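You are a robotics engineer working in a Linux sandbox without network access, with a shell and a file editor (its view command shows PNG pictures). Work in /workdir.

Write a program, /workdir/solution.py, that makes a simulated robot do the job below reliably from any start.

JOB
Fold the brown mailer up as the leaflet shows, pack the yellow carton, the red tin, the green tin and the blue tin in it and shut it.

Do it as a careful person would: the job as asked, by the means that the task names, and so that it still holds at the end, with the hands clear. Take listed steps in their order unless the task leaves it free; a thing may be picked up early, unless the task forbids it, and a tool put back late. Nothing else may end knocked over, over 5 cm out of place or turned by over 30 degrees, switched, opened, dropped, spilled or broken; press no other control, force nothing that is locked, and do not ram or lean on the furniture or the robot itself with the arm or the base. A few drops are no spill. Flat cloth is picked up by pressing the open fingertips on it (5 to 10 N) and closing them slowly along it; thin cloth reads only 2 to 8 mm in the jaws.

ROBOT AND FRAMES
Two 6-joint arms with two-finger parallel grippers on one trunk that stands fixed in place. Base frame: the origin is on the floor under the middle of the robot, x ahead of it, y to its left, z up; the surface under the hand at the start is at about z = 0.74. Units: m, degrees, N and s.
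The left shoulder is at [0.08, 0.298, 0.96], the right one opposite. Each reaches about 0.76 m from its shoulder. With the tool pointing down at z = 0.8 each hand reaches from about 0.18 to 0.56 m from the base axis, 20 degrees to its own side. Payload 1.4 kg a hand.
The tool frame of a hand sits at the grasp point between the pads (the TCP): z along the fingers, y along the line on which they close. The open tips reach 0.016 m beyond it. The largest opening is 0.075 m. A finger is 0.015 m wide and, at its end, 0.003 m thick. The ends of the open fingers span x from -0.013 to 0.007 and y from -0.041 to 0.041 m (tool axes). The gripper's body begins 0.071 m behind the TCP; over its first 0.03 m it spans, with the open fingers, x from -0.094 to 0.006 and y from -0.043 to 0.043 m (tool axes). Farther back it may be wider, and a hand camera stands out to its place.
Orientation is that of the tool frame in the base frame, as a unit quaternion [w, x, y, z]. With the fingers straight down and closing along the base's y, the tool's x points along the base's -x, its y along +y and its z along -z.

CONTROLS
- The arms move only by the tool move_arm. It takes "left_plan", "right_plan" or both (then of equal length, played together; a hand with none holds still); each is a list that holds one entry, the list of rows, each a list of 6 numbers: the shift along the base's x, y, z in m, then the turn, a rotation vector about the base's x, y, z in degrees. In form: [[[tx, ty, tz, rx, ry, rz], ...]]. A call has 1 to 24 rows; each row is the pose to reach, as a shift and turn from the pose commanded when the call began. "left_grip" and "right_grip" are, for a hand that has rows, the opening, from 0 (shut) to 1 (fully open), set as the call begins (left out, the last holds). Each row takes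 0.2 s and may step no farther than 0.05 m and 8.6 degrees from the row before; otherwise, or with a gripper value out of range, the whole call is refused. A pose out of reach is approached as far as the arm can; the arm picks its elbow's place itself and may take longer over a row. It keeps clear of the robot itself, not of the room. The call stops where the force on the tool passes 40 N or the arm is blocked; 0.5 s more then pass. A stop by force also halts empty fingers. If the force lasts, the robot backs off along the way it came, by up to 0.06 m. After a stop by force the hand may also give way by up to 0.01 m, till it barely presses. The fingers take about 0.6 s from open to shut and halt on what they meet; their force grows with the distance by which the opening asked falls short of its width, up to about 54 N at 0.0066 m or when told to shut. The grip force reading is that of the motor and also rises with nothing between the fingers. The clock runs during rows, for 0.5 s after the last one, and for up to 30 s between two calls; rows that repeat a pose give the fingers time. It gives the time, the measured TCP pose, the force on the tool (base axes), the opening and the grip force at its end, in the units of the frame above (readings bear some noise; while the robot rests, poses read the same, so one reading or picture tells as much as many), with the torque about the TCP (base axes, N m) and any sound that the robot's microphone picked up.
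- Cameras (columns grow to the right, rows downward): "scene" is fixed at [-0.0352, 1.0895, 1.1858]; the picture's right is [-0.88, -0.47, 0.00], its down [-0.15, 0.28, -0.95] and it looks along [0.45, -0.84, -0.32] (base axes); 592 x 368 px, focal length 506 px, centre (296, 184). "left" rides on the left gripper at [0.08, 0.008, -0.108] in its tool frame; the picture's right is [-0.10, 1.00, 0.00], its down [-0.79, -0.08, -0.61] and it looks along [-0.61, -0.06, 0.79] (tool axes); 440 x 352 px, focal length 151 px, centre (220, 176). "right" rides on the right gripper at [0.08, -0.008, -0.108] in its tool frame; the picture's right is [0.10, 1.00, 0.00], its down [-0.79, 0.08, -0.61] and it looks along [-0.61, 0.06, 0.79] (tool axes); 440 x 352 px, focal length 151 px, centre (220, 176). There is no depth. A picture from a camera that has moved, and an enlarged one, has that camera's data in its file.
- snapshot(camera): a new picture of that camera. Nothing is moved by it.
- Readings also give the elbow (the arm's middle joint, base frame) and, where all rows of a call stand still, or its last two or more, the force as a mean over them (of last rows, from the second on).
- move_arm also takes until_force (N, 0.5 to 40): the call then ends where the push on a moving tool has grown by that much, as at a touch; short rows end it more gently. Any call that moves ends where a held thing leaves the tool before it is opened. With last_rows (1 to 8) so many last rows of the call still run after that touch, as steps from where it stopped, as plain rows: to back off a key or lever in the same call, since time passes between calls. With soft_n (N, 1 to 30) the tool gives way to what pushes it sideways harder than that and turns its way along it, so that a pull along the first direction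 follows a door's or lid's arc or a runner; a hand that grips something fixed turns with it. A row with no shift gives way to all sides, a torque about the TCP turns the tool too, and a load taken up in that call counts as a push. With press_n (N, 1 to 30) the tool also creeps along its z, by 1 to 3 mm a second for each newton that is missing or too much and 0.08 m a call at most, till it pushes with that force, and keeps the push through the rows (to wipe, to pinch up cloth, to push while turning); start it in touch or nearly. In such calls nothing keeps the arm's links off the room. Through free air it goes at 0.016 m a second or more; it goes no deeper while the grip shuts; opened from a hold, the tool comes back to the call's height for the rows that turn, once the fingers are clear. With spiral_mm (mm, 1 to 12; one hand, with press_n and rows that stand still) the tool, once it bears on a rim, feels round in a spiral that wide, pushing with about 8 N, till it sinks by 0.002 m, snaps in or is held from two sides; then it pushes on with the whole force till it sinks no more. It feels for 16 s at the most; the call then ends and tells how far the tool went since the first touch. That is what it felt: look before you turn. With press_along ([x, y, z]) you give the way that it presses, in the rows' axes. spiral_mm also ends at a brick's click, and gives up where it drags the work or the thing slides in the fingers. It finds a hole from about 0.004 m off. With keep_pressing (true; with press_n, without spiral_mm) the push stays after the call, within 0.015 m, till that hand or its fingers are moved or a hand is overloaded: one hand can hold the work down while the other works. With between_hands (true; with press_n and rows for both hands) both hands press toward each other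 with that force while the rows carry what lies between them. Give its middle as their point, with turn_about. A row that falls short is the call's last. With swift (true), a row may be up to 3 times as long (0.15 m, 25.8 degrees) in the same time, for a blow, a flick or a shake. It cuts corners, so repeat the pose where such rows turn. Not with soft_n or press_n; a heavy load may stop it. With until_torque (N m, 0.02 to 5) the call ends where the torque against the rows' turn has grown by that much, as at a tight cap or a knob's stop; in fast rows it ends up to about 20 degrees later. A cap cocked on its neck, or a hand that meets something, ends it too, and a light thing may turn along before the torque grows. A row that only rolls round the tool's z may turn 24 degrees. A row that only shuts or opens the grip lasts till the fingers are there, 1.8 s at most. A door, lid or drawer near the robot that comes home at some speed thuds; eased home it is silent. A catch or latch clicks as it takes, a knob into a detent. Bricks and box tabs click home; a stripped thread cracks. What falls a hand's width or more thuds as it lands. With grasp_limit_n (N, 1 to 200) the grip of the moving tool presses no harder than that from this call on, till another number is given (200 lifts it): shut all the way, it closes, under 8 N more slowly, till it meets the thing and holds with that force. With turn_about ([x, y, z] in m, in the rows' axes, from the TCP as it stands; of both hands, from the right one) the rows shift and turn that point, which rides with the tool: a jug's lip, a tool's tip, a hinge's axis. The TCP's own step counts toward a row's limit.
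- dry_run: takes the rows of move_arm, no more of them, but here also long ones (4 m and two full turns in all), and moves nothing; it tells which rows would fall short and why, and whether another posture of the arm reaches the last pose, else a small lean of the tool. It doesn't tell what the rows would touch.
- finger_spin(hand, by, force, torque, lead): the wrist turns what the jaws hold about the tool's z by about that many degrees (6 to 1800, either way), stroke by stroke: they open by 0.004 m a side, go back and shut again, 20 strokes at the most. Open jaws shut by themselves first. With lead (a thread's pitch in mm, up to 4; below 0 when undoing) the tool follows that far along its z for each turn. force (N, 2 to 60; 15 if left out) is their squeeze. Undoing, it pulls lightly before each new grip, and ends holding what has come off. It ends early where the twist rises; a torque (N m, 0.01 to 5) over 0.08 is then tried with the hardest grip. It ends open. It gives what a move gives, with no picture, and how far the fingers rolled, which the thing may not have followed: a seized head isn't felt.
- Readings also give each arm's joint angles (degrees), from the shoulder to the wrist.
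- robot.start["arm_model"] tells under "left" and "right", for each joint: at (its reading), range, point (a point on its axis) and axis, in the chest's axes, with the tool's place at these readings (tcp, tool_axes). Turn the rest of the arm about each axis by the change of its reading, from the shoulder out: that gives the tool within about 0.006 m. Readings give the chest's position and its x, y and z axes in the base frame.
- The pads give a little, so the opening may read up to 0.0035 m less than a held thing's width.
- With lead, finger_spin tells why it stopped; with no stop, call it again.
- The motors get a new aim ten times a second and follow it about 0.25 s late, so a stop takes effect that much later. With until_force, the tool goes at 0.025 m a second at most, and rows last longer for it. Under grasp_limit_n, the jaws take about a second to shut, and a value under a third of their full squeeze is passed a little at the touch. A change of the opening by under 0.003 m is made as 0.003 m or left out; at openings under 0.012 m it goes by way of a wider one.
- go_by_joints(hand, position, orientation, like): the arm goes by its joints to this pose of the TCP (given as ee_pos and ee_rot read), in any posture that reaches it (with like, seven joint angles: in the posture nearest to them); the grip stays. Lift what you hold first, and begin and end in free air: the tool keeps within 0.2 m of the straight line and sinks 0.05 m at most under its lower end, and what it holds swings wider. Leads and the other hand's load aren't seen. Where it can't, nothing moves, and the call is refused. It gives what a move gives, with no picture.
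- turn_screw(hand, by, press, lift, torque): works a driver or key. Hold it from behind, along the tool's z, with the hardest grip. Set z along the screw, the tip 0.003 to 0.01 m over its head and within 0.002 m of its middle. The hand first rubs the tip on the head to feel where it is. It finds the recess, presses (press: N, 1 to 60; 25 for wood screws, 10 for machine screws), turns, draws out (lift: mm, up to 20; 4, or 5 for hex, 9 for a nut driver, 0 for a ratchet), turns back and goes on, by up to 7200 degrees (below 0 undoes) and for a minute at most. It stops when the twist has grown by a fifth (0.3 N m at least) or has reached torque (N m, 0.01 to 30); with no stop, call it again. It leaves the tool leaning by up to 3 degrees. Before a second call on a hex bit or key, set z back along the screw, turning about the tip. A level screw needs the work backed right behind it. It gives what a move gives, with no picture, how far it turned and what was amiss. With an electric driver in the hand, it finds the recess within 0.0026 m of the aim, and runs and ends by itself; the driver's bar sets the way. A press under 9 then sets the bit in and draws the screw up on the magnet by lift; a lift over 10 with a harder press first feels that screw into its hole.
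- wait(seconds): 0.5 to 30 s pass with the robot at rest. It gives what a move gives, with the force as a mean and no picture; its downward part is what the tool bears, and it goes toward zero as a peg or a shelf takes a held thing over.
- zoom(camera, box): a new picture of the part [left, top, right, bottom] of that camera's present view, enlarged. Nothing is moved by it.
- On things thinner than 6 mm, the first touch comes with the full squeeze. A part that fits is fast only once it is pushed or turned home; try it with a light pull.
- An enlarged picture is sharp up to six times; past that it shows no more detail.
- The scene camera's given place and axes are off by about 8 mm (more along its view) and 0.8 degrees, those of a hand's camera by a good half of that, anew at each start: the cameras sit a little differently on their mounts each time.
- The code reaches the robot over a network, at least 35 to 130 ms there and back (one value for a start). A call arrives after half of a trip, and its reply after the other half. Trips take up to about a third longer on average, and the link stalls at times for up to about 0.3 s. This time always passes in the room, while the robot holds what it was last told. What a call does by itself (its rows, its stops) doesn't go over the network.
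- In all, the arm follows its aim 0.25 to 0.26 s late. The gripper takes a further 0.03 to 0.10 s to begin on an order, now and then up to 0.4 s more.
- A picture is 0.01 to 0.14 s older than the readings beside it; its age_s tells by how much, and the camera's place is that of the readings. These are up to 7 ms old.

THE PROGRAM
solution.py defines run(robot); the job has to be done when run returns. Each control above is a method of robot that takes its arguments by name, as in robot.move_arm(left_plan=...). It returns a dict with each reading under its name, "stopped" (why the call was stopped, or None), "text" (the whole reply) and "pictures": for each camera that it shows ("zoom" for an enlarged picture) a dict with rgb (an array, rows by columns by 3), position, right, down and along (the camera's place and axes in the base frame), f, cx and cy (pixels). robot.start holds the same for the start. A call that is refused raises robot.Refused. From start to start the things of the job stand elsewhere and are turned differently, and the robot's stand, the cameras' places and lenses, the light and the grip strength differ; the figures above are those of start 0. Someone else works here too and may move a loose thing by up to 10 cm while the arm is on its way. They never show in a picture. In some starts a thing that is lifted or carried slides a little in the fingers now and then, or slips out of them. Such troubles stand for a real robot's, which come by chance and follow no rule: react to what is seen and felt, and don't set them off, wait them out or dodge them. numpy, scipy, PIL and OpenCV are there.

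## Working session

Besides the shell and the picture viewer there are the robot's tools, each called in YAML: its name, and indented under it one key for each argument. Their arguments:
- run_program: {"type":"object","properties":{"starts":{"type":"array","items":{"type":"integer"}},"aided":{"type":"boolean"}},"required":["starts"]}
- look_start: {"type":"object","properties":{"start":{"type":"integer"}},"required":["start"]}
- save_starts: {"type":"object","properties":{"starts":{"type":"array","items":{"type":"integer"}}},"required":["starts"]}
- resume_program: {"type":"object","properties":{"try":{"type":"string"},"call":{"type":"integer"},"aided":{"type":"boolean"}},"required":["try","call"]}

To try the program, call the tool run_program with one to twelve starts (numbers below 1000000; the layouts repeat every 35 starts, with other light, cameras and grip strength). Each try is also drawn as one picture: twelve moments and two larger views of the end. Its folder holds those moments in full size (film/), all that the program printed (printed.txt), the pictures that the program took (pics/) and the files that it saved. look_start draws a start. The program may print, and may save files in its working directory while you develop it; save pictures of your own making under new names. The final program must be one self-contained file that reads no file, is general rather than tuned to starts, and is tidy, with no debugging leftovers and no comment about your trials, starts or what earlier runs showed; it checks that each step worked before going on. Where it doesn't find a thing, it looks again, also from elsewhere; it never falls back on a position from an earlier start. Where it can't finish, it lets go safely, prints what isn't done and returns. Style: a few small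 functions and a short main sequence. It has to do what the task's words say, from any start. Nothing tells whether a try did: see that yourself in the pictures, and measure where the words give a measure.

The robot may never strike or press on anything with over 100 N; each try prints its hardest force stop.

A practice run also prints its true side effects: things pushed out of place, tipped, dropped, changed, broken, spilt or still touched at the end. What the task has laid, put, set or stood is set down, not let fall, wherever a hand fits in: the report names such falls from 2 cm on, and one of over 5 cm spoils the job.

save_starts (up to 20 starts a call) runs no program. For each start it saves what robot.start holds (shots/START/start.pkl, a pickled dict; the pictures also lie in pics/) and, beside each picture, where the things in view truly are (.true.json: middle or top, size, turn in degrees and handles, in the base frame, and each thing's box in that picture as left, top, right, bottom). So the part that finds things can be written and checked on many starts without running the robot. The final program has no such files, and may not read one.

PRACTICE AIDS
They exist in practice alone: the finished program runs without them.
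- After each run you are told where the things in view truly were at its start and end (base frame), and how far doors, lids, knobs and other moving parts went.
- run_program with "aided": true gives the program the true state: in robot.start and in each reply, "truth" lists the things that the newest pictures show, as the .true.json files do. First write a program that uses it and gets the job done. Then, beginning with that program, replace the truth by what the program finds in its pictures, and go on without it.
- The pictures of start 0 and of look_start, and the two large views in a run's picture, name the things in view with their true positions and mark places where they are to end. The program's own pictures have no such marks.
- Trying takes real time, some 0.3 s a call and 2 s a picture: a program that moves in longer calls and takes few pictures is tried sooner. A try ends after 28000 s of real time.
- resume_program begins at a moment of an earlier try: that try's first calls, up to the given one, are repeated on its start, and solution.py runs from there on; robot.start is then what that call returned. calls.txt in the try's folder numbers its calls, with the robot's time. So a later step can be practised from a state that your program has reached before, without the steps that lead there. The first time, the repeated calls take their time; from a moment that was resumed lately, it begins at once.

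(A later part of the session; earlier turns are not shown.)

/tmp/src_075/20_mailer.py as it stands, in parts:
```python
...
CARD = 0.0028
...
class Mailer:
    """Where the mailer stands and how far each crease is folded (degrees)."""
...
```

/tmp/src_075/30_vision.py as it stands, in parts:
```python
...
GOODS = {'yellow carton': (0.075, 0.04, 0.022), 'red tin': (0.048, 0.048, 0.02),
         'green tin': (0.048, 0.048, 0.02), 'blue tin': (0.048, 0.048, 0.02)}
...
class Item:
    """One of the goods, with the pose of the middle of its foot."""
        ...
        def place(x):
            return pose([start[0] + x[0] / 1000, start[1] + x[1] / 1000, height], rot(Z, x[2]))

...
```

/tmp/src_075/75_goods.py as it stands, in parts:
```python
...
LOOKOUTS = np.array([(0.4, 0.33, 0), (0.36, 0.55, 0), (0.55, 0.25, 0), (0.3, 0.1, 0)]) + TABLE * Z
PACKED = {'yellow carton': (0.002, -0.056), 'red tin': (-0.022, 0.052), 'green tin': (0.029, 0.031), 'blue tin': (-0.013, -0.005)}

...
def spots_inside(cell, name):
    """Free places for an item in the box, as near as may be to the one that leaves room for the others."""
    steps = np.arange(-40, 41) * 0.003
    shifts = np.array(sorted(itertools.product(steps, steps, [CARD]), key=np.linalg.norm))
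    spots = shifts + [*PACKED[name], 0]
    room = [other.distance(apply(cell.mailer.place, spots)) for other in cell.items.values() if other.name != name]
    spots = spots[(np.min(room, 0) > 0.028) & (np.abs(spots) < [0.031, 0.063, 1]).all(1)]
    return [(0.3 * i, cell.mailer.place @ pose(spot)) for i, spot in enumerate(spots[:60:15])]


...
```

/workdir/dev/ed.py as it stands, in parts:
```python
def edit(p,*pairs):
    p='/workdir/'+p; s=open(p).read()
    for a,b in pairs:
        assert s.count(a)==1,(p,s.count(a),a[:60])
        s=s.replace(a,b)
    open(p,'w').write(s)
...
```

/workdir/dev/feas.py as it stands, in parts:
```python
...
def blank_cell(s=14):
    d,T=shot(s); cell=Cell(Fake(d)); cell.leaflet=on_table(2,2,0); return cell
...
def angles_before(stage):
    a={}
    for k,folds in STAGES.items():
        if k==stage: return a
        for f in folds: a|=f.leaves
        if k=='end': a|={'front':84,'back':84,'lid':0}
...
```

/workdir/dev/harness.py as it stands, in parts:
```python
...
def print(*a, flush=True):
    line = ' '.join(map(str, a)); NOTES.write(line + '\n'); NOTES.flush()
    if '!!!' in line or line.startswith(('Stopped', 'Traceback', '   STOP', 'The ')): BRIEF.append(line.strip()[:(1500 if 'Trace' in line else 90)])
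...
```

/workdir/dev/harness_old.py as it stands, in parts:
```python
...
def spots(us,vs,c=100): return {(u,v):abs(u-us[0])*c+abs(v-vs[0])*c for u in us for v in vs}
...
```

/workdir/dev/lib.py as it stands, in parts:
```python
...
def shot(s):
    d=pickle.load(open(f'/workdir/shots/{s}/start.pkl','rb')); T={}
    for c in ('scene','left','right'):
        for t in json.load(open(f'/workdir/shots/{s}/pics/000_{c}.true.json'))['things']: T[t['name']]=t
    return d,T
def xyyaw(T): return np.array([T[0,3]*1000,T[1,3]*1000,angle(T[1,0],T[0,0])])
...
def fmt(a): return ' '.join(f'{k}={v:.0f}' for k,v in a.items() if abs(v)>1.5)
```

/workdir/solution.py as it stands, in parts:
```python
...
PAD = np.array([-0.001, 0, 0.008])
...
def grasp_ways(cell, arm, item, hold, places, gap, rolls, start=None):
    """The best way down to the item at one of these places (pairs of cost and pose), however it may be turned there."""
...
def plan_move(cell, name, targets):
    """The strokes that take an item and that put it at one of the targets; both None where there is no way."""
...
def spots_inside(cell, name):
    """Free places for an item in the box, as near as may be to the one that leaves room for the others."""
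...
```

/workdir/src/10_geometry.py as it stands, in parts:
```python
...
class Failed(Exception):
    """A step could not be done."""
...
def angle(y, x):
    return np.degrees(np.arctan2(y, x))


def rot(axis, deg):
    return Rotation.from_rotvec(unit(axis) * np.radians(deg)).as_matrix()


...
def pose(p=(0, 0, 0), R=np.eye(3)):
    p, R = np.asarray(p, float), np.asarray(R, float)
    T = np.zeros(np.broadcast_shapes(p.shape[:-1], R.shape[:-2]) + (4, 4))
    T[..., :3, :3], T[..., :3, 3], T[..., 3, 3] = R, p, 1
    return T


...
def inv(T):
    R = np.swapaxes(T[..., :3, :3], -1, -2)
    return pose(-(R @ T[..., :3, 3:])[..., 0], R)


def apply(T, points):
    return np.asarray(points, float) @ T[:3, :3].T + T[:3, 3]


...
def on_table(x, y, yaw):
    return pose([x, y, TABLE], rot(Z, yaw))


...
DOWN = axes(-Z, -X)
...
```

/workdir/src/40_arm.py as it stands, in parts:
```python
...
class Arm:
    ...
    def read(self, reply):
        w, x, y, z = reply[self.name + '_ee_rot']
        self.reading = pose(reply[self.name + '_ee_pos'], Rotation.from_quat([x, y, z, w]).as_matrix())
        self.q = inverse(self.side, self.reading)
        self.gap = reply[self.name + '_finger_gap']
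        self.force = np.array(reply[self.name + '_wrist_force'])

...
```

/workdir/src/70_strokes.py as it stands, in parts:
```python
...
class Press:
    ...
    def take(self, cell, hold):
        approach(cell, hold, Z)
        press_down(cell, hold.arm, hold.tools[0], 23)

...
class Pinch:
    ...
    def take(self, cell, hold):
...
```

```bash
cd /workdir && cat > /tmp/pk.py <<'E'
exec(open('/workdir/dev/feas.py').read().split("if __name__")[0])
cell=blank_cell()
A=angles_before('flaps'); print(fmt(A))
def best(item,place,arm):
    out=[]
    for pitch, cost in {0: 0, -12: 0.2, -24: 0.5, -33: 1, -42: 1.5, 12: 1, 24: 2}.items():
        R = rot(Y, pitch) @ DOWN
        hold = pose((0.014 + abs(pitch) / 18000) * Z - R @ PAD, R)
        out+=[(p.score-cost,pitch) for p in grasp_ways(cell, arm, item, hold, [(0,place)], item.size[1] + 0.006, (0, -7, 7, -14, 14))]
    return max(out,default=(-99,0))
for P in ((0.39,-0.07,1),):
  cell.mailer=Mailer(on_table(*P),A)
  for name,yaw in (('red tin',0),('yellow carton',0),('yellow carton',90)):
    item=Item(name,on_table(0,0,0)); print(P,name,yaw)
    for u in (-0.03,-0.015,0,0.015,0.03):
        print('%4.0f'%(u*1000),' | '.join(' '.join('%s%3.0f(%3d)'%(a.name[0],*best(item,cell.mailer.place@pose((u,v,CARD),rot(Z,yaw)),a)) for a in cell.arms.values()) for v in (0.058,0.03,0,-0.03,-0.058)),flush=True)
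E
time python3 /tmp/pk.py
```

```text
right wing=-2 front=90 left front ear=90 right front ear=90 back=90 left back ear=90 right back ear=90 left inner=90 right inner=90 left outer=90 left top=90 right outer=90 right top=90
(0.39, -0.07, 1) red tin 0
 -30 l  7(-12) r  6(-12) | l 12(-12) r  9(-12) | l 12(-12) r  7(-12) | l 11(-12) r  6(-12) | l  7(-12) r  2(-12)
 -15 l  6(-24) r  6(-24) | l 12(-24) r 12(-24) | l 12(-24) r 12(-24) | l 12(-24) r 12(-24) | l  6(-24) r  6(-24)
   0 l  6(-42) r  6(-42) | l 11(-33) r 11(-33) | l 11(-33) r 11(-33) | l 11(-33) r 11(-33) | l  6(-42) r  6(-42)
  15 l  8(  0) r  5(-24) | l 10(-42) r 10(-42) | l 10(-42) r 10(-42) | l 10(-42) r 10(-42) | l  7(-24) r  8(  0)
  30 l  2(  0) r -0(-24) | l  3(-42) r  3(-42) | l  3(-42) r  3(-42) | l  3(-42) r  3(-42) | l -0(-24) r  2(  0)
(0.39, -0.07, 1) yellow carton 0
 -30 l  8(-12) r  6(-12) | l 12(-12) r  9(-12) | l 12(-12) r  7(-12) | l 11(-12) r  5(-12) | l  8(-12) r  3(-12)
 -15 l  8(-24) r  8(-24) | l 12(-24) r 12(-24) | l 12(-24) r 12(-24) | l 12(-24) r 12(-24) | l  8(-24) r  8(-24)
   0 l  8(-33) r  8(-33) | l 11(-33) r 11(-33) | l 11(-33) r 11(-33) | l 11(-33) r 11(-33) | l  8(-33) r  8(-33)
  15 l  7(-42) r  7(-42) | l 10(-42) r 10(-42) | l 10(-42) r 10(-42) | l 10(-42) r 10(-42) | l  7(-42) r  7(-42)
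  30 l -0(-42) r -0(-42) | l  3(-42) r  3(-42) | l  3(-42) r  3(-42) | l  3(-42) r  3(-42) | l -0(-42) r -0(-42)
(0.39, -0.07, 1) yellow carton 90
 -30 l-99(  0) r-99(  0) | l-99(  0) r-99(  0) | l-99(  0) r-99(  0) | l-99(  0) r-99(  0) | l-99(  0) r-99(  0)
 -15 l  6(  0) r -0(-24) | l  6(  0) r-99(  0) | l  7(-12) r-99(  0) | l  5(-24) r  1( 24) | l  5(-24) r -0( 24)
   0 l 10(  0) r  6(-24) | l 10(  0) r  8(-12) | l  9(-12) r  7(  0) | l  9(-12) r  5(  0) | l  6(-24) r  3(  0)
  15 l  8(  0) r  3(-24) | l  8(  0) r  6(-24) | l  8(-12) r  8(-12) | l  6(-24) r  8(  0) | l  3(-24) r  8(  0)
  30 l  4(-12) r  1(-24) | l  5(  0) r  0(-12) | l  4(-12) r -1(-12) | l  4(-12) r -3(-12) | l  3(-24) r-99(  0)
real	0m12.151s
user	0m12.234s
sys	0m0.042s
```

```bash
cd /workdir && cat src/40_arm.py src/50_cell.py
```

```text
# ---------------------------------------------------------------- one arm: its true pose and the room it takes

TIP, TIP_HALF = np.array([-0.001, 0, 0.016]), np.array([0.008, 0.003, 0])
FULL_GAP = 0.075
SOFTNESS = np.array([0.12, 0.14, 0.22, 2.6, 2.8, 2.5])  # degrees that a joint gives way for each N m
LEAST_ELBOW = 34  # a straighter arm strays from its way
MOST_LEAD = np.array([0.7, 0.8, 1.0, 4.5, 4.5, 3.0])


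def finger_balls():
    """Balls (x, y, z, radius) that fill one finger, with its pad on y = 0."""
    balls = []
    for up, thick, wide in [(2, 4, 13), (6, 4, 17), (10, 4, 20), (15, 5, 25), (20, 5, 29), (26, 6, 34), (33, 8, 40),
                            (42, 12, 48), (53, 17, 60), (68, 22, 95)]:
        count = int(np.ceil((wide - thick) / max(thick, 5))) + 1
        balls += [(x, max(thick / 2 - 1, 0), 16 - up, thick / 2) for x in np.linspace(6 - thick / 2, 6 - wide + thick / 2, count)]
    return np.array(balls) / 1000


FINGER = finger_balls()
HAND = np.array([(x, y, -76, 14) for x in (-8, -32, -56, -80) for y in (-26, 0, 26)]
                + [(-44, 0, z, 31) for z in (-105, -135, -165)] + [(-80, 0, -100, 16), (90, 0, -120, 22)]
                + [(x, 0, -120, 11) for x in (0, 20, 40, 60)]) / 1000


def hand_balls(gap):
    finger = FINGER + [0, gap / 2, 0, 0]
    return np.vstack([finger, finger * [1, -1, 1, 1], HAND])


class Arm:
    """The motors' readings of an arm, and the corrections that turn them into its true pose."""

    def __init__(self, name, start):
        self.name, self.side = name, SIDE[name]
        self.read(start)
        self.slacken()
        self.command = self.reading
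        self.mount = inv(self.reading) @ stated_pose(start['pictures'][name])
        self.eye = self.mount
        self.errors = np.zeros(18)
        self.load = np.zeros((0, 4))

    def slacken(self):
        """Aim at where the arm is, with no push."""
        self.goal, self.lead, self.push, self.push_at = self.q, np.zeros(6), np.zeros(3), TIP

    def read(self, reply):
        w, x, y, z = reply[self.name + '_ee_rot']
        self.reading = pose(reply[self.name + '_ee_pos'], Rotation.from_quat([x, y, z, w]).as_matrix())
        self.q = inverse(self.side, self.reading)
        self.gap = reply[self.name + '_finger_gap']
        self.force = np.array(reply[self.name + '_wrist_force'])

    def ends(self, errors):
        """Corrections at the shoulder and at the hand."""
        shoulder = pose([0.06, 0.3 * self.side, 0.96])
        return shoulder @ small(errors[6:12]) @ inv(shoulder), small(errors[12:]) @ self.mount @ inv(self.eye)

    def tool_at(self, q, errors=None):
        errors = self.errors if errors is None else errors
        base, hand = self.ends(errors)
        return base @ forward(self.side, q + errors[:6])[0] @ hand

    def joints_for(self, tools):
        base, hand = self.ends(self.errors)
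        return inverse(self.side, inv(base) @ tools @ inv(hand)) - self.errors[:6]

    @property
    def tool(self):
        return self.tool_at(self.q)

    @property
    def aim(self):
        return self.tool_at(self.goal)

    @property
    def tip(self):
        return apply(self.tool, TIP)

    @property
    def camera(self):
        return self.tool @ self.eye

    def commands(self, q):
        """Poses to ask for, so that the soft joints stand at q while the hand exerts its push."""
        points = forward(self.side, q[:, None] + np.eye(7, 6) * 0.01)[0] @ np.r_[self.push_at, 1]
        torques = (points[:, :6, :3] - points[:, 6:, :3]) @ self.push / np.radians(0.01)
        q = q + self.lead + SOFTNESS * torques
        return forward(self.side, q + np.maximum(LEAST_ELBOW - q[:, 2:3], 0) * [0, -0.49, 1, -0.51, 0, 0])[0]

    def balls(self, q, gap=None):
        """Centres and radii of balls that fill the hand and the arm at joint angles q."""
        tools, joints = self.tool_at(q), forward(self.side, q + self.errors[:6])[1]
        hand = np.vstack([hand_balls(self.gap if gap is None else gap), self.load])
        centres = [hand[:, :3] @ np.swapaxes(tools[..., :3, :3], -1, -2) + tools[..., None, :3, 3]]
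        radii = [hand[:, 3]]
        for i, (count, radius) in enumerate([(4, 0.042), (7, 0.037), (2, 0.035)]):
            share = np.linspace(0 if i else 0.3, 1, count, endpoint=False)[:, None]
            centres.append(joints[..., i, None, :] * (1 - share) + joints[..., i + 1, None, :] * share)
            radii.append([radius] * count)
        motor = unit(np.cross(joints[..., 3, :] - joints[..., 2, :], arm_plane(self.side, q[..., 0])[1]))
        centres.append((joints[..., 3, :] + 0.052 * motor)[..., None, :])
        return np.concatenate(centres, -2), np.concatenate(radii + [[0.038]])


def box_distance(points, low, high):
    return np.linalg.norm(np.maximum(np.maximum(np.array(low) - points, points - np.array(high)), 0), axis=-1)


def ball_gaps(first, second):
    """Least gap between each posture's balls and a second, fixed set of balls."""
    (centres, radii), (others, sizes) = first, second
    square = dot(centres, centres)[..., None] + dot(others, others) - 2 * centres @ others.T
    return (np.sqrt(np.maximum(square, 0)) - sizes - radii[:, None]).min((-1, -2))


def coarse(balls):
    """The same balls without most of the small ones in the fingers."""
    centres, radii = balls
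    keep = (radii > 0.005) | (np.arange(len(radii)) % 4 == 0)
    return centres[..., keep, :], np.maximum(radii[keep], 0.006)


# ---------------------------------------------------------------- both arms in the room

class Cell:
    """The robot and what it knows of the table."""

    def __init__(self, robot):
        self.robot = robot
        self.arms = {name: Arm(name, robot.start) for name in SIDE}
        self.scene = View(robot.start['pictures']['scene'], doubt=(8, 0.8))
        self.mailer, self.leaflet, self.table, self.items = None, None, (0, 1), {}
        self.loose, self.locked, self.clicks, self.variety = set(), set(), 0, 0
        self.random = np.random.default_rng(0)

    def other(self, arm):
        return self.arms[OTHER[arm.name]]

    def borne(self, points, margin=0.01):
        return (points[..., 0] > self.table[0] + margin) & (points[..., 0] < self.table[1] - margin)

    def room_at(self, points):
        """Distance from the points to the robot's plate and post, the wall and the leaflet."""
        x, y, z = np.moveaxis(apply(inv(self.leaflet), points), -1, 0)
        face = (z * LEAFLET_LEAN - x * LEAFLET_HEIGHT) / np.hypot(LEAFLET_LEAN, LEAFLET_HEIGHT)
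        return np.min([box_distance(points, (-0.08, -0.44, 0.8), (0.16, 0.44, 0.86)) - 0.02,
                       box_distance(points, (-0.08, -0.03, 0.8), (-0.01, 0.03, 2)) - 0.02, self.table[1] - points[..., 0],
                       np.max([face, -y, y - LEAFLET_WIDTH, z - LEAFLET_HEIGHT], 0) - 0.005], 0)

    def fixed_gaps(self, balls):
        """Least gap of each posture to the room and the goods."""
        centres, radii = balls
        gaps = self.room_at(centres)
        for item in self.items.values():
            gaps = np.minimum(gaps, item.distance(centres))
        return (gaps - radii).min(-1)

    def gaps(self, arm, q, gap=None):
        """Least gap of each posture to anything, the table, the mailer and the other arm included."""
        centres, radii = balls = arm.balls(q, gap)
        other = self.other(arm)
        gaps = np.minimum(centres[..., 2] - TABLE, self.mailer.clearance(centres)) - radii
        return np.min([gaps.min(-1), self.fixed_gaps(balls), ball_gaps(coarse(balls), coarse(other.balls(other.q))) - 0.01], 0)

    def play(self, postures, grip=None, **options):
        """Send each arm's postures as rows. Tells whether all of them ran."""
        arms = list(postures)
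        rows = np.stack([arm.commands(postures[arm]) for arm in arms], 1)
        steps = in_steps([[arm.command for arm in arms], *rows], 0.048, 8.3)
        if grip is not None:
            options |= {arm.name + '_grip': min(grip / FULL_GAP, 1) for arm in arms}
        for part in np.split(steps, range(24, len(steps), 24)):
            plans = {arm.name + '_plan': [[offset(arm.command, row).tolist() for row in part[:, i]]] for i, arm in enumerate(arms)}
            reply = self.robot.move_arm(**plans, **options)
            self.clicks += str(reply.get('heard')).count('click')
            for arm in self.arms.values():
                arm.read(reply)
            short = [arm for arm in self.arms.values() if reply['stopped'] or f'{arm.name} hand out of reach' in reply['text']]
            for arm, last in zip(arms, part[-1]):
                arm.command, arm.goal = last, postures[arm][-1]
            for arm in short:
                arm.command = arm.reading
                if arm in arms or not arm.push.any():
                    arm.slacken()
            for arm in short:
                if arm.push.any():
                    self.play({arm: np.array([arm.goal] * 2)})
            if any(word in (reply['stopped'] or '') for word in ('limit', 'blocked')):
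                raise Failed('a hand bumped into something')
            if short:
                return False
        return True

    def follow_both(self, ways, pace=0.008, rest=0, **options):
        """Move tools through true poses on straight lines, by pace a row."""
        rows = in_steps([[arm.aim for arm in ways], *zip(*ways.values())], pace, min(pace * 800, 7))
        rows = np.concatenate([rows] + [rows[-1:]] * rest)
        return self.play({arm: arm.joints_for(rows[:, i]) for i, arm in enumerate(ways)}, **options)

    def follow(self, arm, tools, **options):
        return self.follow_both({arm: tools}, **options)

    def make_up(self, arm, ways=1, most=1.0):
        """Lead the soft joints by what they stay behind their aim, in these ways. Returns how far that is (m)."""
        miss = offset(arm.tool, arm.aim) * ways
        arm.lead = arm.lead + arm.joints_for(shifted(arm.tool, miss)) - arm.q
        arm.lead = arm.lead / max(np.abs(arm.lead / MOST_LEAD).max() / most, 1)
        return np.linalg.norm(miss[:3])

    def settle(self, arm, within=0.001):
        for _ in range(3):
            if distance(arm.aim, arm.tool)[0] < within:
                break
            self.make_up(arm, most=0.6)
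            self.follow(arm, [arm.aim], rest=1)

    def shove(self, arm, tools, most=1.0, lag=0.03, **options):
        """Follow poses against a springy load, which may hold the tool back by the lag at most."""
        for tool in tools:
            if not self.follow(arm, [tool], **options):
                self.follow(arm, [tool], **options)
            if self.make_up(arm, most=most) > lag:
                raise Failed('the card does not give way')

    def route(self, arm, goal, gap=None, room=0.02):
        """Postures that lead to the goal posture clear of everything, or None."""
        start = arm.q
        near = np.minimum(self.gaps(arm, np.array([start, goal]), gap) - 0.002, room)

        def line(a, b):
            return np.linspace(a, b, int(np.abs(b - a).max() / 1.5) + 2)

        def free(a, b):
            q = line(a, b)
            need = np.min([near[i] + 0.001 * np.abs(q - end).max(1) for i, end in enumerate((start, goal))], 0)
            return all((self.gaps(arm, q[i::3], gap) >= np.minimum(need[i::3], room)).all() for i in range(min(3, len(q))))

        above = [arm.joints_for(moved(arm.tool_at(q), rise * Z)) for rise in (0.035, 0.07) for q in (start, goal)]
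        corners = search_route(start, goal, free, above, self.random)
        return corners and np.vstack([line(a, b)[1:] for a, b in zip(corners, corners[1:])])

    def travel(self, arm, tool, grip=None):
        """Bring the tool to a true pose through free air."""
        goal = arm.joints_for(tool)
        for _ in range(3):
            joints = self.route(arm, goal, None if grip is None else max(grip, arm.gap))
            if joints is None:
                break
            arm.slacken()
            arrived = self.play({arm: np.vstack([joints[2::3], goal, goal])}, grip)
            if not within(arm.command, arm.reading, 0.008, 2.2):
                arm.command = arm.reading
            elif arrived:
                return
        raise Failed(f'the {arm.name} hand finds no free way')

    def park(self, arm):
        """Bring a hand out of the other one's way."""
        tool = pose([0.27, 0.35 * arm.side - 0.04, 0.98], rot(Z, -55 * arm.side) @ DOWN)
        if not within(arm.tool, tool, 0.02, 5):
            self.travel(arm, tool)

    def look_at(self, arm, points, eye):
        """Bring a hand's camera about to this place, with as many of these points in view as may be."""
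        turns = self.random.uniform([-130, -45, -45], [130, 30, 45], (8000, 3))
        R, eyes = Rotation.from_euler('zyx', turns, degrees=True).as_matrix() @ DOWN, self.random.normal(eye, 0.035, (8000, 3))
        tools = pose(eyes - R @ arm.eye[:3, 3], R)
        joints, (right, down, ahead, _) = arm.joints_for(tools), np.moveaxis(inv(tools @ arm.eye) @ np.insert(points, 3, 1, 1).T, 1, 0)
        seen = (np.abs(right) < 1.3 * ahead) & (down > -1.05 * ahead) & (down < -0.12 * ahead)
        cost = 30 * np.linalg.norm(eyes - eye, axis=1) + 0.01 * np.linalg.norm(joints - arm.q, axis=1) - 10 * seen.mean(1)
        best = np.argsort(cost)[joint_room(joints)[np.argsort(cost)] > 8][:400]
        best = best[self.gaps(arm, joints[best]) > 0.03][:40]
        if len(best):
            hidden = [(self.mailer.hits(eyes[i], points) < 0.95).any(1).mean() for i in best]
            self.travel(arm, tools[best[np.argmin(cost[best] + 10 * np.array(hidden))]])

    def scene_view(self):
        """An enlarged picture of the mailer from the scene camera."""
        box = self.scene.box_round(self.mailer.point('back', 0, 0, 0) + 0.05 * Z, 0.7)
        return View(self.robot.zoom(camera='scene', box=box)['pictures']['zoom'], self.scene.camera, (0.3, 0.03))

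    def look(self, spans=()):
        """Learn the mailer's place and loose creases anew, some of them within these spans. Tells whether it is all as it seems."""
        views = [self.view(arm) for arm in self.arms.values()] + [self.scene_view()]
        seen = fit_mailer(views, match_silhouette(views, self.mailer, dict(spans)), {name: 5 if name in spans else 3 for name in self.loose})
        if table_share(views, seen) > 0.06:
            return False
        self.mailer = seen
        for name, (arm, view) in itertools.product(self.items, zip(self.arms.values(), views)):
            item, miss = find_item(view, name)
            if miss < 0.007 and distance(item.place, self.items[name].place)[0] > 0.025:
                self.spot(arm, view, name)
        return True

    def spot(self, arm, view, name):
        """Learn an item's place from a hand's view, enlarged round it. Tells whether it is there."""
        item, miss = find_item(view, name)
        if miss < 0.025:
            item, miss = find_item(self.view(arm, view.box_round(item.place[:3, 3] + 0.01 * Z, 0.18)), name)
        if miss < 0.0035:
            self.items[name] = item
        return miss < 0.0035

    def inspect(self, spans=()):
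        """Look the mailer over from both sides; where it is not as expected, from other places too."""
        self.loose |= set(spans)
        for height in (0.3, 0.36, 0.26):
            for arm in sorted(self.arms.values(), key=lambda arm: -arm.tip[2]):
                self.look_at(arm, self.mailer.rim()[::25], self.mailer.place[:3, 3] + [0.04 * arm.side - 0.05, 0.28 * arm.side, height])
            if self.look(spans):
                return
            spans = {name: (-30, 120) for name in HINGES if name in self.loose}
        raise Failed('the mailer is not as it should be')

    def view(self, arm, box=None, doubt=(2, 0.3)):
        if box is None:
            return View(self.robot.snapshot(camera=arm.name)['pictures'][arm.name], arm.camera, doubt)
        return View(self.robot.zoom(camera=arm.name, box=[int(b) for b in box])['pictures']['zoom'], arm.camera, doubt)


def search_route(start, goal, free, hints, random):
    """Corners of a free way between two postures: two trees grow, to the hints and then at random, till they meet."""
    if free(start, goal):
        return [start, goal]
    trees = [[[start]], [[goal]]]
    for turn in range(600):
        grown, facing = trees[turn % 2], trees[1 - turn % 2]
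        aim = start + random.random() * (goal - start) + random.normal(0, 1, 6) * [25, 25, 25, 25, 20, 30]
        aim = np.clip(aim - [0, 15, 0, 0, 0, 0], JOINT_RANGE[:, 0] + [5, 5, 8, 5, 20, 5], JOINT_RANGE[:, 1] - 5)
        branch = min(grown, key=lambda way: np.linalg.norm(way[-1] - aim))
        step = branch[-1] + (aim - branch[-1]) * min(1, random.choice([8, 25, 50]) / np.linalg.norm(aim - branch[-1]))
        if turn < len(hints) and joint_room(hints[turn]) > 3:
            branch, step = grown[-1], hints[turn]
        if not free(branch[-1], step):
            continue
        grown.append(branch + [step])
        meeting = min(facing, key=lambda way: np.linalg.norm(way[-1] - step))
        if free(step, meeting[-1]):
            corners = (grown[-1] + meeting[::-1])[::1 - 2 * (turn % 2)]
            short = [0]
            while short[-1] < len(corners) - 1:
                short.append(next(j for j in range(len(corners) - 1, short[-1], -1)
                                  if j == short[-1] + 1 or free(corners[short[-1]], corners[j])))
            return [corners[i] for i in short]
    return None
```

```bash
cd /workdir && cat > /tmp/e.py <<'E'
exec(open('dev/ed.py').read())
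edit('src/75_goods.py',
("PACKED = {'yellow carton': (0.002, -0.056), 'red tin': (-0.022, 0.052), 'green tin': (0.029, 0.031), 'blue tin': (-0.013, -0.005)}",
 "PACKED = {'yellow carton': (-0.006, -0.057), 'red tin': (0.019, 0.024), 'green tin': (-0.028, 0.053), 'blue tin': (-0.028, -0.005)}"),
("""    spots = spots[(np.min(room, 0) > 0.028) & (np.abs(spots) < [0.031, 0.063, 1]).all(1)]
    return [(0.3 * i, cell.mailer.place @ pose(spot)) for i, spot in enumerate(spots[:60:15])]""",
"""    spots = spots[(np.min(room, 0) > 0.028) & (np.abs(spots) < [0.032, 0.061, 1]).all(1)][:30:6]
    if not len(spots):
        raise Failed(f'there is no room in the box for the {name}')
    return [(800 * np.linalg.norm(spot - spots[0]), cell.mailer.place @ pose(spot)) for spot in spots]"""))
E
python3 /tmp/e.py; cat dev/ed.py; (V=1 python3 dev/smoke.py 0 7 > /tmp/s1.txt 2>&1 &  V=1 python3 dev/smoke.py 3 12 > /tmp/s2.txt 2>&1; wait); cat /tmp/s1.txt /tmp/s2.txt
```

```text
def edit(p,*pairs):
    p='/workdir/'+p; s=open(p).read()
    for a,b in pairs:
        assert s.count(a)==1,(p,s.count(a),a[:60])
        s=s.replace(a,b)
    open(p,'w').write(s)
def between(p,a,b,new):
    p='/workdir/'+p; s=open(p).read(); i=s.index(a); j=s.index(b,i) if b else len(s)
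    open(p,'w').write(s[:i]+new+s[j:])
Stopped, as the blue tin could not be put in its place. Not done: packing it, shutting it.
0 663 calls 86 s: bring[ 390. -100.  -42.], purw r4, puf r11, fufw l6/9, ll r12/7, fubw r12/5, srw r10/5, bring[390. -70.   1.], puli l5, puri r5, tilbe l7/5, tilfe l9/4, tirbe r7/3, tirfe r9/2, dewu r12, rls l-3/1, rols l-3/-1, tirbe r9/4, tirfe r8/1, rrs r-3/2, rors r-3/4, NUDGE, NUDGE, NUDGE, NUDGE, NUDGE, NUDGE, NUDGE, NUDGE, BACKOFF the blue tin could not be put in its place
Stopped, as there is no room in the box for the blue tin. Not done: packing it, shutting it.
7 647 calls 106 s: bring[ 390. -140.  -50.], NUDGE, purw r6, puf r11, fufw l9/10, ll r10/7, fubw r12/2, srw r6/4, bring[ 375. -150.    1.], puli r5, puri r5, tilbe l-0/2, tilfe l9/4, tirbe r6/4, tirfe r9/4, dewu r12, rls l-3/-2, rols l-1/-1, tirbe r9/1, tirfe r9/1, rrs r-4/-1, rors r-3/4, BACKOFF there is no room in the box for the blue tin
Stopped, as there is no room in the box for the blue tin. Not done: packing it, shutting it.
3 637 calls 84 s: bring[ 390. -100.  -42.], purw r4, puf r11, fufw l6/9, ll r12/7, fubw r12/5, srw r10/5, bring[390. -70.   1.], puli l5, puri r5, tilbe l6/5, tilfe l9/4, tirbe r7/3, tirfe r9/2, dewu r12, rls l-3/1, rols l-3/-1, tirbe r9/4, tirfe r8/1, rrs r-3/2, rors r-3/4, BACKOFF there is no room in the box for the blue tin
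Stopped, as there is no room in the box for the blue tin. Not done: packing it, shutting it.
12 609 calls 85 s: bring[ 390. -100.  -42.], purw r4, puf r11, fufw l6/9, ll r12/7, fubw r12/5, srw r10/5, bring[390. -70.   1.], puli l5, puri r5, tilbe l7/5, tilfe l9/4, tirbe r7/3, tirfe r9/2, dewu r12, rls l-3/1, rols l-3/-1, tirbe r9/4, tirfe r8/1, rrs r-3/2, rors r-3/4, BACKOFF there is no room in the box for the blue tin
```

```bash
cd /workdir && cat src/80_folding.py src/85_closing.py
```

```text
# ---------------------------------------------------------------- the strokes that fold the walls

def pry_ways(cell, arm, name, width, alongs, best):
    """Ways to pinch a flat panel between its edge and the card behind its crease, and to roll it up."""
    mailer, strokes = cell.mailer.folded({name: 0}), []
    out, axis = mailer.way(name, PANELS[name].out), mailer.way(name, PANELS[name].axis)
    for roll in (50, 42, 36, 30):
        rolls, ways = np.linspace(-1.5, roll, 5), []
        for along, lean, sign, cost in choices(alongs, near(0, 8, 5, 2), {1: 0, -1: 0}):
            point = mailer.point(name, along, width - 0.069, CARD / 2)
            start = touch(rot(out, lean) @ axes(-Z, np.cross(sign * out, -Z)), point, Z, TIP - sign * 0.0355 * Y)
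            if cell.borne(point + FULL_GAP * out):
                ways.append((cost + abs(best - roll) / 2, [turn_about(point, axis, a) @ start for a in rolls]))
        shapes = [mailer.folded({name: max(a, 0) * 1.1}) for a in rolls]
        strokes += rank(cell, arm, ways, shapes, FULL_GAP, list(PANELS), depth=0.02)
    return strokes


def pry_up(cell, stroke, force):
    """Give a flat panel a lasting bend, so that a finger fits under it."""
    approach(cell, stroke, Z)
    arm, roll = stroke.arm, offset(*stroke.tools[[0, -1]])[3:]
    out = unit(np.cross(Z, roll))
    inward = -np.sign(stroke.tools[0][:3, 1] @ out) * Y
    press_down(cell, arm, stroke.tools[0], force)
    start, arm.lead, arm.push_at = arm.tool, np.zeros(6), TIP + 0.02 * inward
    cell.follow(arm, [start], rest=1)
    cell.follow(arm, [start], grip=0.05, rest=5, grasp_limit_n=0.65 * force)
    start, gap, arm.push = arm.tool, arm.gap, -24 * Z
    pivot = apply(start, TIP + gap / 2 * inward)
    for share in (0.25, 0.5, 0.75, 1, 0.5):
        R, arm.push_at = rot(roll, share * np.linalg.norm(roll)) @ start[:3, :3], TIP + arm.gap / 2 * inward
        cell.follow(arm, [pose(pivot + (gap - arm.gap) / 2 * out - R @ arm.push_at, R)], pace=0.006)
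    arm.slacken()
    cell.follow(arm, [arm.aim, moved(arm.aim, 0.002 * Z)], grip=FULL_GAP, rest=2, grasp_limit_n=200)
    let_go(cell, arm, -0.04 * arm.tool[:3, 2])


def lay_on(shape, name, turn, along, out):
    """The pose in which the shut fingers touch a panel's outer face, with their tips as near as may be to this point."""
    normal = -shape.way(name, Z)
    tool = touch(shape.place[:3, :3] @ turn, shape.point(name, along, out, -CARD / 2), normal)
    balls = hand_balls(0)[:2 * len(FINGER)]
    local = apply(inv(shape.frames[name]) @ tool, balls[:, :3])
    return moved(tool, normal * (local[:, 2] + balls[:, 3])[PANELS[name].beyond(local) < 0.001].max(initial=0))


def skim(mailer, turn, u, v):
    """The pose with the fingertips just clear of the table at this place."""
    return touch(mailer.place[:3, :3] @ turn, apply(mailer.place, [u, v, 0.003]), Z)


def front_wall_ways(cell, arm):
    """Ways to slip the shut fingers under the front wall's edge, and to carry it up and over."""
    mailer, rest = cell.mailer, cell.mailer.angles['front']
    bends = [rest, rest, *np.linspace(rest + 10, 130, 7), 143, 154]
    shapes = [mailer.folded({'front': bend}) for bend in bends]
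    edge = apply(inv(mailer.place), mailer.point('front', 0, 0.0646))[0]
    ways = []
    for along, lean, turned, spin, cost in choices(near(arm.side * 0.045, 0.03, 1, 1), near(52, 6, 2, 2.5), near(0, 12, 3, 1.5),
                                                   {0: 0, 180: 0}):
        turns = [leaning(np.interp(bend, (60, 138), (lean, 35)), 180 + turned, spin) for bend in bends]
        path = [lay_on(shape, 'front', turn, along, 0.0646 - min(bend / 2000, 0.018)) for shape, turn, bend in zip(shapes, turns, bends)]
        entry = ([skim(mailer, turns[0], edge + u, along) for u in (-0.008, min(rest / 2500, 0.012))] if rest < 45
                 else [moved(path[0], mailer.way('front', -air * Z)) for air in (0.012, 0.004)])
        ways.append((cost, entry + path[2:]))
    return rank(cell, arm, ways, shapes, touched=['front'], depth=0.075, count=3)


def lid_lift_ways(cell, arm):
    """Ways to slip the shut fingers under a wing from the side, up to its root, and to lift the lid by it."""
    mailer, side = cell.mailer, arm.side
    shapes = [mailer.folded({'back': bend, 'lid': 0.15 * bend}) for bend in (0, 0, 0, 15, 35, 60, 88)]
    ways = []
    for lean, turned, cost in choices(near(55, 5, 1, 2), near(0, 12, 2, 1.5)):
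        turn = leaning(lean, side * (90 + turned), 90 - 90 * side)
        entry = [skim(mailer, turn, 0.195, side * v) for v in (0.156, 0.12, 0.088)]
        ways.append((cost, entry + [moved(entry[2], shape.point('lid', 0, 0.0664) - shapes[0].point('lid', 0, 0.0664))
                                    for shape in shapes[3:]]))
    return rank(cell, arm, ways, shapes, touched=['lid', 'back'], ignored=[arm.name + ' wing'], count=3)


def back_wall_ways(cell, arm):
    """Ways to bring the shut fingers behind the half-raised lid from the side, and to fold the back wall far over."""
    mailer, side, rest = cell.mailer, arm.side, cell.mailer.angles['back']
    bends = [rest, rest, *np.linspace(rest + 8, 154, 8)]
    shapes = [mailer.folded({'back': bend, 'lid': 4 if bend > rest else min(mailer.angles['lid'], 0)}) for bend in bends]
    ways = []
    for lean, toward, spin, cost in choices(near(52, 6, 1, 0), near(65, 15, 3, 0), near(0, 30, 6, 0)):
        path = [lay_on(shape, 'lid', leaning(np.interp(bend, (90, 154), (lean, 28)), side * toward, spin), side * 0.073, 0.018)
                for shape, bend in zip(shapes, bends)]
        aside = [moved(path[0], mailer.way('lid', [0, side * v, -0.008])) for v in (0.05, 0)]
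        ways.append((cost, aside + path[2:]))
    return rank(cell, arm, ways, shapes, touched=['lid', 'back', arm.name + ' wing'], count=3, depth=0.04)


def ear_ways(cell, arm, end, far):
    """Ways to push an ear round its crease with the shut fingertips, low down and from the side."""
    mailer, name, sign = cell.mailer, f'{arm.name} {end} ear', -1 if end == 'front' else 1
    rest = mailer.angles[name]
    bends = [rest - 11, rest, *np.linspace(rest + 20, far, int((far - rest) / 26) + 1)]
    shapes, steps = [mailer.folded({name: bend}) for bend in bends], []
    for shape, bend in zip(shapes, bends):
        best, ways = np.interp(bend, (0, 140), (58, 105)), []
        for lean, toward, spin, cost in choices(near(46, 8, 2, 0.7), near(best, 13, 2, 0.7), near(0, 20, 9, 0)):
            tool = lay_on(shape, name, leaning(lean, arm.side * (90 - sign * (90 - toward)), spin), -sign * 0.019, 0.04)
            air = -apply(inv(shape.frames[name]) @ tool, TIP)[2]
            ways.append((cost + (500 if bend < 50 else 150) * max(air - 0.008, 0), tool))
        steps.append(ways)
    return chain(cell, arm, steps, shapes[1:2] + shapes[1:], touched=[name], depth=0.06)


def upright_ways(cell, arm):
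    return EarPress().ways(cell, arm, [cell.mailer])


def draw_upright(cell, hold):
    EarPress().take(cell, hold)
    cell.robot.wait(seconds=20)
    EarPress().leave(cell, hold.arm)


def sweep(cell, stroke, free, back, most=0.5, way=None, lag=0.03, seconds=9):
    """Play a stroke whose first poses meet no load, stay at its end while the crease sets, and go some poses back."""
    approach(cell, stroke, way)
    arm, tools = stroke.arm, stroke.tools
    cell.follow(arm, tools[:free], pace=0.006)
    cell.shove(arm, [*tools[free:], tools[-1]], most, lag)
    cell.robot.wait(seconds=seconds)
    arm.slacken()
    cell.follow(arm, tools[::-1][1:back + 1])
    let_go(cell, arm, -0.06 * arm.tool[:3, 2])


def flap_ways(cell, arm, name, points, far, rest):
    """Ways to pinch a wing or the tuck at one of these points of the blank, to turn it to the far angles, and back to rest."""
    mailer = cell.mailer
    shapes = [mailer] + [mailer.folded({hinge: np.interp(step, (0, 4, 6), (mailer.angles[hinge], far[hinge], rest[hinge])) for hinge in far})
                         for step in range(7)]
    ways = []
    for (u, v), slant, sign, cost in choices(points, near(45, 15, 4, 0.5), {1: 0, -1: 0}):
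        z = rot(Z, slant * arm.side) @ -X
        R = axes(z, np.cross(sign * Z, z))
        grip = pose([u, v * arm.side, CARD / 2] - R @ TIP, R)
        ways.append((cost, [mailer.frames[name] @ grip @ pose(-0.037 * Z)] + [shape.frames[name] @ grip for shape in shapes[1:]]))
    return rank(cell, arm, ways, shapes, [0.03, 0.03] + [0.003] * 6, ignored=[name], count=4)


def turn_flap(cell, stroke):
    approach(cell, stroke)
    arm, tools = stroke.arm, stroke.tools
    cell.follow(arm, tools[1:2], rest=1)
    cell.follow(arm, tools[1:2], grip=0, rest=4, grasp_limit_n=40)
    cell.shove(arm, tools[2:6], 0.5)
    cell.robot.wait(seconds=8)
    cell.shove(arm, tools[6:], 0.5)
    let_go(cell, arm, -0.05 * arm.tool[:3, 2], 0.03)


# Raising a side, step by step: the angles of its outer, top and inner creases, how far from the inner crease the
# fingertips touch, the hand's lean, and its push (N).
RAISE = [(5, 1, 30, 0.05, 54, 0), (20, 3, 36, 0.044, 54, 0), (40, 4, 36, 0.034, 50, 0), (62, 5, 34, 0.02, 42, 0),
         (80, 5, 33, 0.009, 35, 0), (90, 8, 36, 0.009, 30, 4), (90, 25, 38, 0.009, 26, 10), (90, 50, 40, 0.009, 20, 14),
         (90, 75, 42, 0.009, 14, 14), (90, 90, 45, 0.009, 10, 12)]
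# Rolling it over with the jaws astride: the same, but with the air at the outer fingertip in place of a push.
ROLL = [(68, 62, 28, 0.044, 36, 0.014), (80, 60, 27, 0.044, 36, 0.001), (90, 60, 27, 0.044, 30, 0), (90, 72, 34, 0.044, 25, 0),
        (90, 80, 42, 0.044, 21, 0), (90, 85, 52, 0.048, 16, 0), (90, 87, 63, 0.053, 10, 0), (90, 87, 74, 0.058, 2, 0),
        (90, 90, 90, 0.058, 0, 0)]


def side_angles(side, outer, top, inner):
    return {side + ' outer': outer, side + ' top': top, side + ' inner': inner}


def side_shape(mailer, side, outer, top, inner):
    ears = {f'{side} {end} ear': max(mailer.angles[f'{side} {end} ear'], outer) for end in ('front', 'back')}
    return mailer.folded(side_angles(side, outer, top, inner) | ears | {'back': 90})


def rank_side(cell, arm, ways, shapes, gaps=0):
    return rank(cell, arm, ways, shapes, gaps, [arm.name + ' inner'], depth=0.075, count=3,
                ignored=[f'{arm.name} {part}' for part in ('outer', 'top', 'front ear', 'back ear')])


def side_raise_ways(cell, arm):
    """Ways to slip the shut fingers under an inner wall, to raise the side, and to bend its narrow top over the ears."""
    mailer, name = cell.mailer, arm.name + ' inner'
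    shapes = [side_shape(mailer, arm.name, *step[:3]) for step in RAISE]
    edge, ways = max(abs(apply(inv(mailer.place), mailer.point(name, 0, 0.0633))[1]), 0.23), []
    for along, pitch, cost in side_choices():
        turns = [side_turn(arm, step[4], pitch * (1 - step[4] / 54)) for step in RAISE]
        ways.append((cost, [skim(mailer, turns[0], along, arm.side * (edge + v)) for v in (0.008, -0.012)]
                     + [lay_on(shape, name, turn, along, step[3]) for shape, turn, step in zip(shapes, turns, RAISE)]))
    return rank_side(cell, arm, ways, [mailer, mailer.folded({'back': 90})] + shapes)


def raise_side(cell, stroke):
    approach(cell, stroke, Z)
    arm, tools = stroke.arm, stroke.tools
    cell.follow(arm, tools[1:2], pace=0.006)
    for tool, shape, (*_, force) in zip(tools[2:], stroke.shapes[2:], RAISE):
        arm.push = force * shape.way(arm.name + ' inner', Z)
        cell.shove(arm, [tool], 0.6, rest=1)
    cell.robot.wait(seconds=5)
    arm.slacken()
    out = cell.mailer.way('base', arm.side * Y)
    cell.follow(arm, [moved(arm.aim, rise * Z + way * out) for rise, way in ((0, 0), (0.012, 0.01), (0.02, 0.04), (0.04, 0.06))])


def side_roll_ways(cell, arm):
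    """Ways to roll a raised side's inner wall down with one finger while the other bears on the outer wall, and to squeeze."""
    mailer, inner, outer = cell.mailer, arm.name + ' inner', arm.name + ' outer'
    shapes = [mailer] + [side_shape(mailer, arm.name, *step[:3]) for step in ROLL]
    ways = []
    for along, pitch, cost in side_choices():
        path, gaps = [], []
        for shape, (*_, radius, lean, air) in zip(shapes, [(0.044, 38, 0.05), *ROLL]):
            R = mailer.place[:3, :3] @ side_turn(arm, lean, pitch)
            point, outward = shape.point(inner, along, radius, -CARD / 2), -shape.way(outer, Z)
            gap = (shape.point(outer, 0, 0, -CARD / 2 - air) - point) @ outward / abs(R[:, 1] @ outward)
            gaps.append(min(gap, FULL_GAP))
            path.append(pose(point - R @ (TIP - arm.side * gaps[-1] / 2 * Y), R))
        ways.append((cost, [moved(path[0], -0.008 * mailer.way(inner, Z))] + path[1:]))
    return rank_side(cell, arm, ways, shapes, gaps)


def roll_side(cell, stroke):
    """Roll the side over and squeeze it, and then press on its ridge to send the tabs home."""
    approach(cell, stroke)
    arm, tools = stroke.arm, stroke.tools
    for tool, gap in zip(tools[1:-1], stroke.gaps[1:]):
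        cell.shove(arm, [tool], 0.4, grip=gap, grasp_limit_n=15)
    cell.follow(arm, [blend(tools[-2], tools[-1], 0.5)], grip=0, rest=4, grasp_limit_n=15)
    cell.follow(arm, tools[-1:], grip=0, rest=5, grasp_limit_n=35)
    flat = 0.006 < arm.gap < 0.0115
    let_go(cell, arm, 0.08 * Z, 0.03)
    if flat:
        along = apply(inv(stroke.place) @ tools[-1], TIP)[0]
        ridge = touch(tools[-1][:3, :3], apply(stroke.place, [along, arm.side * 0.098, 0.068]), Z)
        cell.follow(arm, [moved(ridge, 0.015 * Z)], grip=0, rest=4)
        cell.settle(arm)
        press_down(cell, arm, ridge, 24)
        let_go(cell, arm, 0.04 * Z)


# ---------------------------------------------------------------- shutting

def astride(R, point, toward, gap):
    """The pose with the tip of one pad at a point, and the other pad a gap away on this side of it."""
    return pose(point - R @ (TIP - np.sign(R[:, 1] @ toward) * gap / 2 * Y), R)


def wing_ways(cell, arm, bend=154, radius=0.037):
    """Ways to push a wing round with one finger, and to squeeze it toward the lid, which the other finger backs."""
    mailer, name = cell.mailer, arm.name + ' wing'
    rest, back = mailer.angles[name], -mailer.way('lid', Z)
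    bends = np.r_[rest - 14, np.linspace(rest, 90, 4), 110, 128, 144, bend]
    shapes = [mailer.folded({name: max(a, rest)}) for a in bends]
    points = [mailer.folded({name: a}).point(name, -0.02, radius, -CARD / 2 - 0.003 * (a < 70)) for a in bends]
    gaps = [0.05 if a <= 90 else (mailer.point('lid', 0, 0, -CARD / 2) - point) @ back + max(130 - a, 0) / 4000 for a, point in zip(bends, points)]
    ways = []
    for lean, toward, spin, cost in choices(near(65, 10, 2, 0.7), near(90, 8, 2, 1.5), {90: 0, -90: 0}):
        R = mailer.place[:3, :3] @ leaning(lean, arm.side * toward, spin)
        ways.append((cost, [astride(R, point, back, gap) for point, gap in zip(points, gaps)]))
    return rank(cell, arm, ways, shapes, gaps, [name, 'lid'], count=3, depth=0.075)


def fold_wing(cell, stroke):
    approach(cell, stroke)
    arm, steps = stroke.arm, list(zip(stroke.tools, stroke.gaps))
    for tool, gap in steps[1:] + steps[-1:]:
        cell.shove(arm, [tool], 0.6, grip=gap, pace=0.005, rest=1)
    cell.robot.wait(seconds=8)
    for tool, gap in steps[-2:-6:-1]:
        cell.follow(arm, [tool], grip=gap)
    let_go(cell, arm, -0.04 * arm.tool[:3, 2])


def shut_ways(cell, arm):
    """Ways to take lid and tuck between the jaws, to squeeze the tuck in, and to bring the lid down with the rear finger."""
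    mailer, crease = cell.mailer, cell.mailer.way('lid', Y)
    lid, tuck = mailer.angles['lid'], mailer.angles['tuck']
    steps = [(lid, tuck), (lid, tuck), (max(lid, 18), tuck + 8), (max(lid, 20), 90), (max(lid, 20), 108), (max(lid, 40), 108),
             (60, 108), (71, 106), (73, 100), (77, 97), (84, 93), (89, 90)]
    shapes = [mailer.folded({'lid': a, 'tuck': b}) for a, b in steps]
    on_tuck, on_lid = (np.array([shape.point(name, 0, out, -CARD / 2) for shape in shapes]) for name, out in (('tuck', 0.04), ('lid', 0.085)))
    chords = on_lid - on_tuck
    chords[:2] = chords[2] + 0.004 * unit(chords[2])
    chords[8:] = [gap * mailer.way('base', [cosd(slope), 0, sind(slope)]) for gap, slope in ((0.05, 16), (0.052, 0), (0.056, -6), (0.056, -8))]
    on_tuck[8:] = on_lid[8:] - chords[8:]
    gaps, ways = np.linalg.norm(chords, axis=1), []
    for along, lean, spin, cost in choices(near(0, 0.02, 2, 1), near(0, 12, 3, 1), {1: 0, -1: 0}):
        path = []
        for point, across, gap in zip(on_tuck, unit(chords), gaps):
            z = rot(across, lean) @ np.cross(crease, across)
            path.append(astride(axes(z, np.cross(spin * across, z)), point + along * crease, across, gap))
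        ways.append((cost, [path[0] @ pose(-0.02 * Z)] + path[1:]))
    return rank(cell, arm, ways, shapes, gaps, ['lid', 'tuck', 'front'], count=3, depth=0.02)


def shut_lid(cell, stroke):
    approach(cell, stroke)
    arm, tools = stroke.arm, stroke.tools
    for tool, gap in zip(tools[1:], stroke.gaps[1:]):
        cell.shove(arm, [tool], 0.6, grip=gap, pace=0.005, rest=1)
    rear = np.sign(tools[-1][:3, 1] @ cell.mailer.way('base', X)) * Y
    arm.lead, arm.push, arm.push_at = arm.lead / 2, -10 * Z, TIP + arm.gap / 2 * rear
    cell.follow(arm, tools[-1:], rest=2)
    cell.robot.wait(seconds=15)
    let_go(cell, arm, 0.06 * Z)
```

```bash
cd /workdir && cat > /tmp/pk2.py <<'E'
exec(open('/workdir/dev/feas.py').read().split("if __name__")[0])
for s in map(int,sys.argv[1:]):
    cell=blank_cell(s); d,T=shot(s)
    cell.mailer=Mailer(on_table(0.39,-0.07,1),angles_before('flaps'))
    for n in GOODS:
        if n in T: cell.items[n]=Item(n,on_table(*T[n]['centre'][:2],T[n]['yaw']))
    for n in list(cell.items):
        t=time.time(); tg=spots_inside(cell,n); take,put=plan_move(cell,n,tg)
        if take is None: print(s,n,'none',xyyaw(cell.items[n].place),[xyyaw(inv(cell.mailer.place)@p) for c,p in tg]); cell.items[n]=Item(n,tg[0][1]); continue
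        p=apply(put.tools[2],PAD); at=xyyaw(cell.items[n].place); cell.items[n]=Item(n,on_table(p[0],p[1],angle(*put.tools[2][[1,0],1])-90))
        print(s,n,at,take.arm.name,'%.0f %.0f'%(take.score,put.score),xyyaw(inv(cell.mailer.place)@cell.items[n].place),put.tools[2][:3,2],'%.1fs'%(time.time()-t))
E
python3 /tmp/pk2.py 0 3 7 12; grep -n "class Item" -A22 src/30_vision.py
```

```text
0 yellow carton none [201. -98.   2.] [array([ -6., -57.,   0.]), array([ -9., -54.,   0.]), array([-12., -60.,   0.]), array([-12., -51.,   0.]), array([-15., -54.,   0.])]
0 red tin [266. 393.  20.] left 12 12 [19. 24.  0.] [ 0.67  0.01 -0.74] 0.3s
0 green tin [445. 396. -23.] left 12 5 [-28.    48.74   0.  ] [ 0.2   0.24 -0.95] 1.1s
0 blue tin none [ 204. -244.   75.] [array([-28.,  -5.,   0.]), array([-22.,  -8.,   0.])]
3 yellow carton [ 407. -295.  -52.] right 10 8 [ -6.  -52.7   0. ] [ 0.41 -0.21 -0.89] 0.2s
3 red tin [297. 311. -78.] left 12 11 [19. 24.  0.] [ 0.67  0.01 -0.74] 0.6s
3 green tin [390. 312. 101.] left 12 5 [-28.    48.74   0.  ] [ 0.2   0.24 -0.95] 1.0s
223:class Item:
224-    """One of the goods, with the pose of the middle of its foot."""
225-
226-    def __init__(self, name, place):
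227-        self.name, self.place, self.size, self.round = name, place, np.array(GOODS[name]), 'tin' in name
228-
229-    def coloured(self):
230-        """Corners of the coloured part: all of the carton, or the lid of a tin."""
231-        rim = COMPASS if self.round else [(1, 1), (1, -1), (-1, -1), (-1, 1)]
232-        return np.array([(x / 2, y / 2, z) for x, y in rim for z in (0.6 * self.round, 0.97)]) * self.size
233-
234-    def distance(self, points):
235-        local = apply(inv(self.place), points)
236-        beyond = np.abs(local - self.size * Z / 2) - self.size / 2
237-        if self.round:
238-            beyond[..., 0] = beyond[..., 1] = (np.hypot(local[..., 0], local[..., 1]) - self.size[0] / 2) / 2 ** 0.5
239-        return np.linalg.norm(np.maximum(beyond, 0), axis=-1)
240-
241-
242-def colour_mask(view, name):
243-    red, green, blue = np.moveaxis(np.log(view.rgb + 8), -1, 0)
244-    red, blue = red - green, blue - green
245-    return {'yellow': (blue < -0.62) & (red < 0.35), 'red': (red > 0.48) & (blue > -0.35),Traceback (most recent call last):
  File "/tmp/pk2.py", line 8, in <module>
    t=time.time(); tg=spots_inside(cell,n); take,put=plan_move(cell,n,tg)
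                      ~~~~~~~~~~~~^^^^^^^^
  File "<string>", line 199, in spots_inside
Failed: there is no room in the box for the blue tin
```

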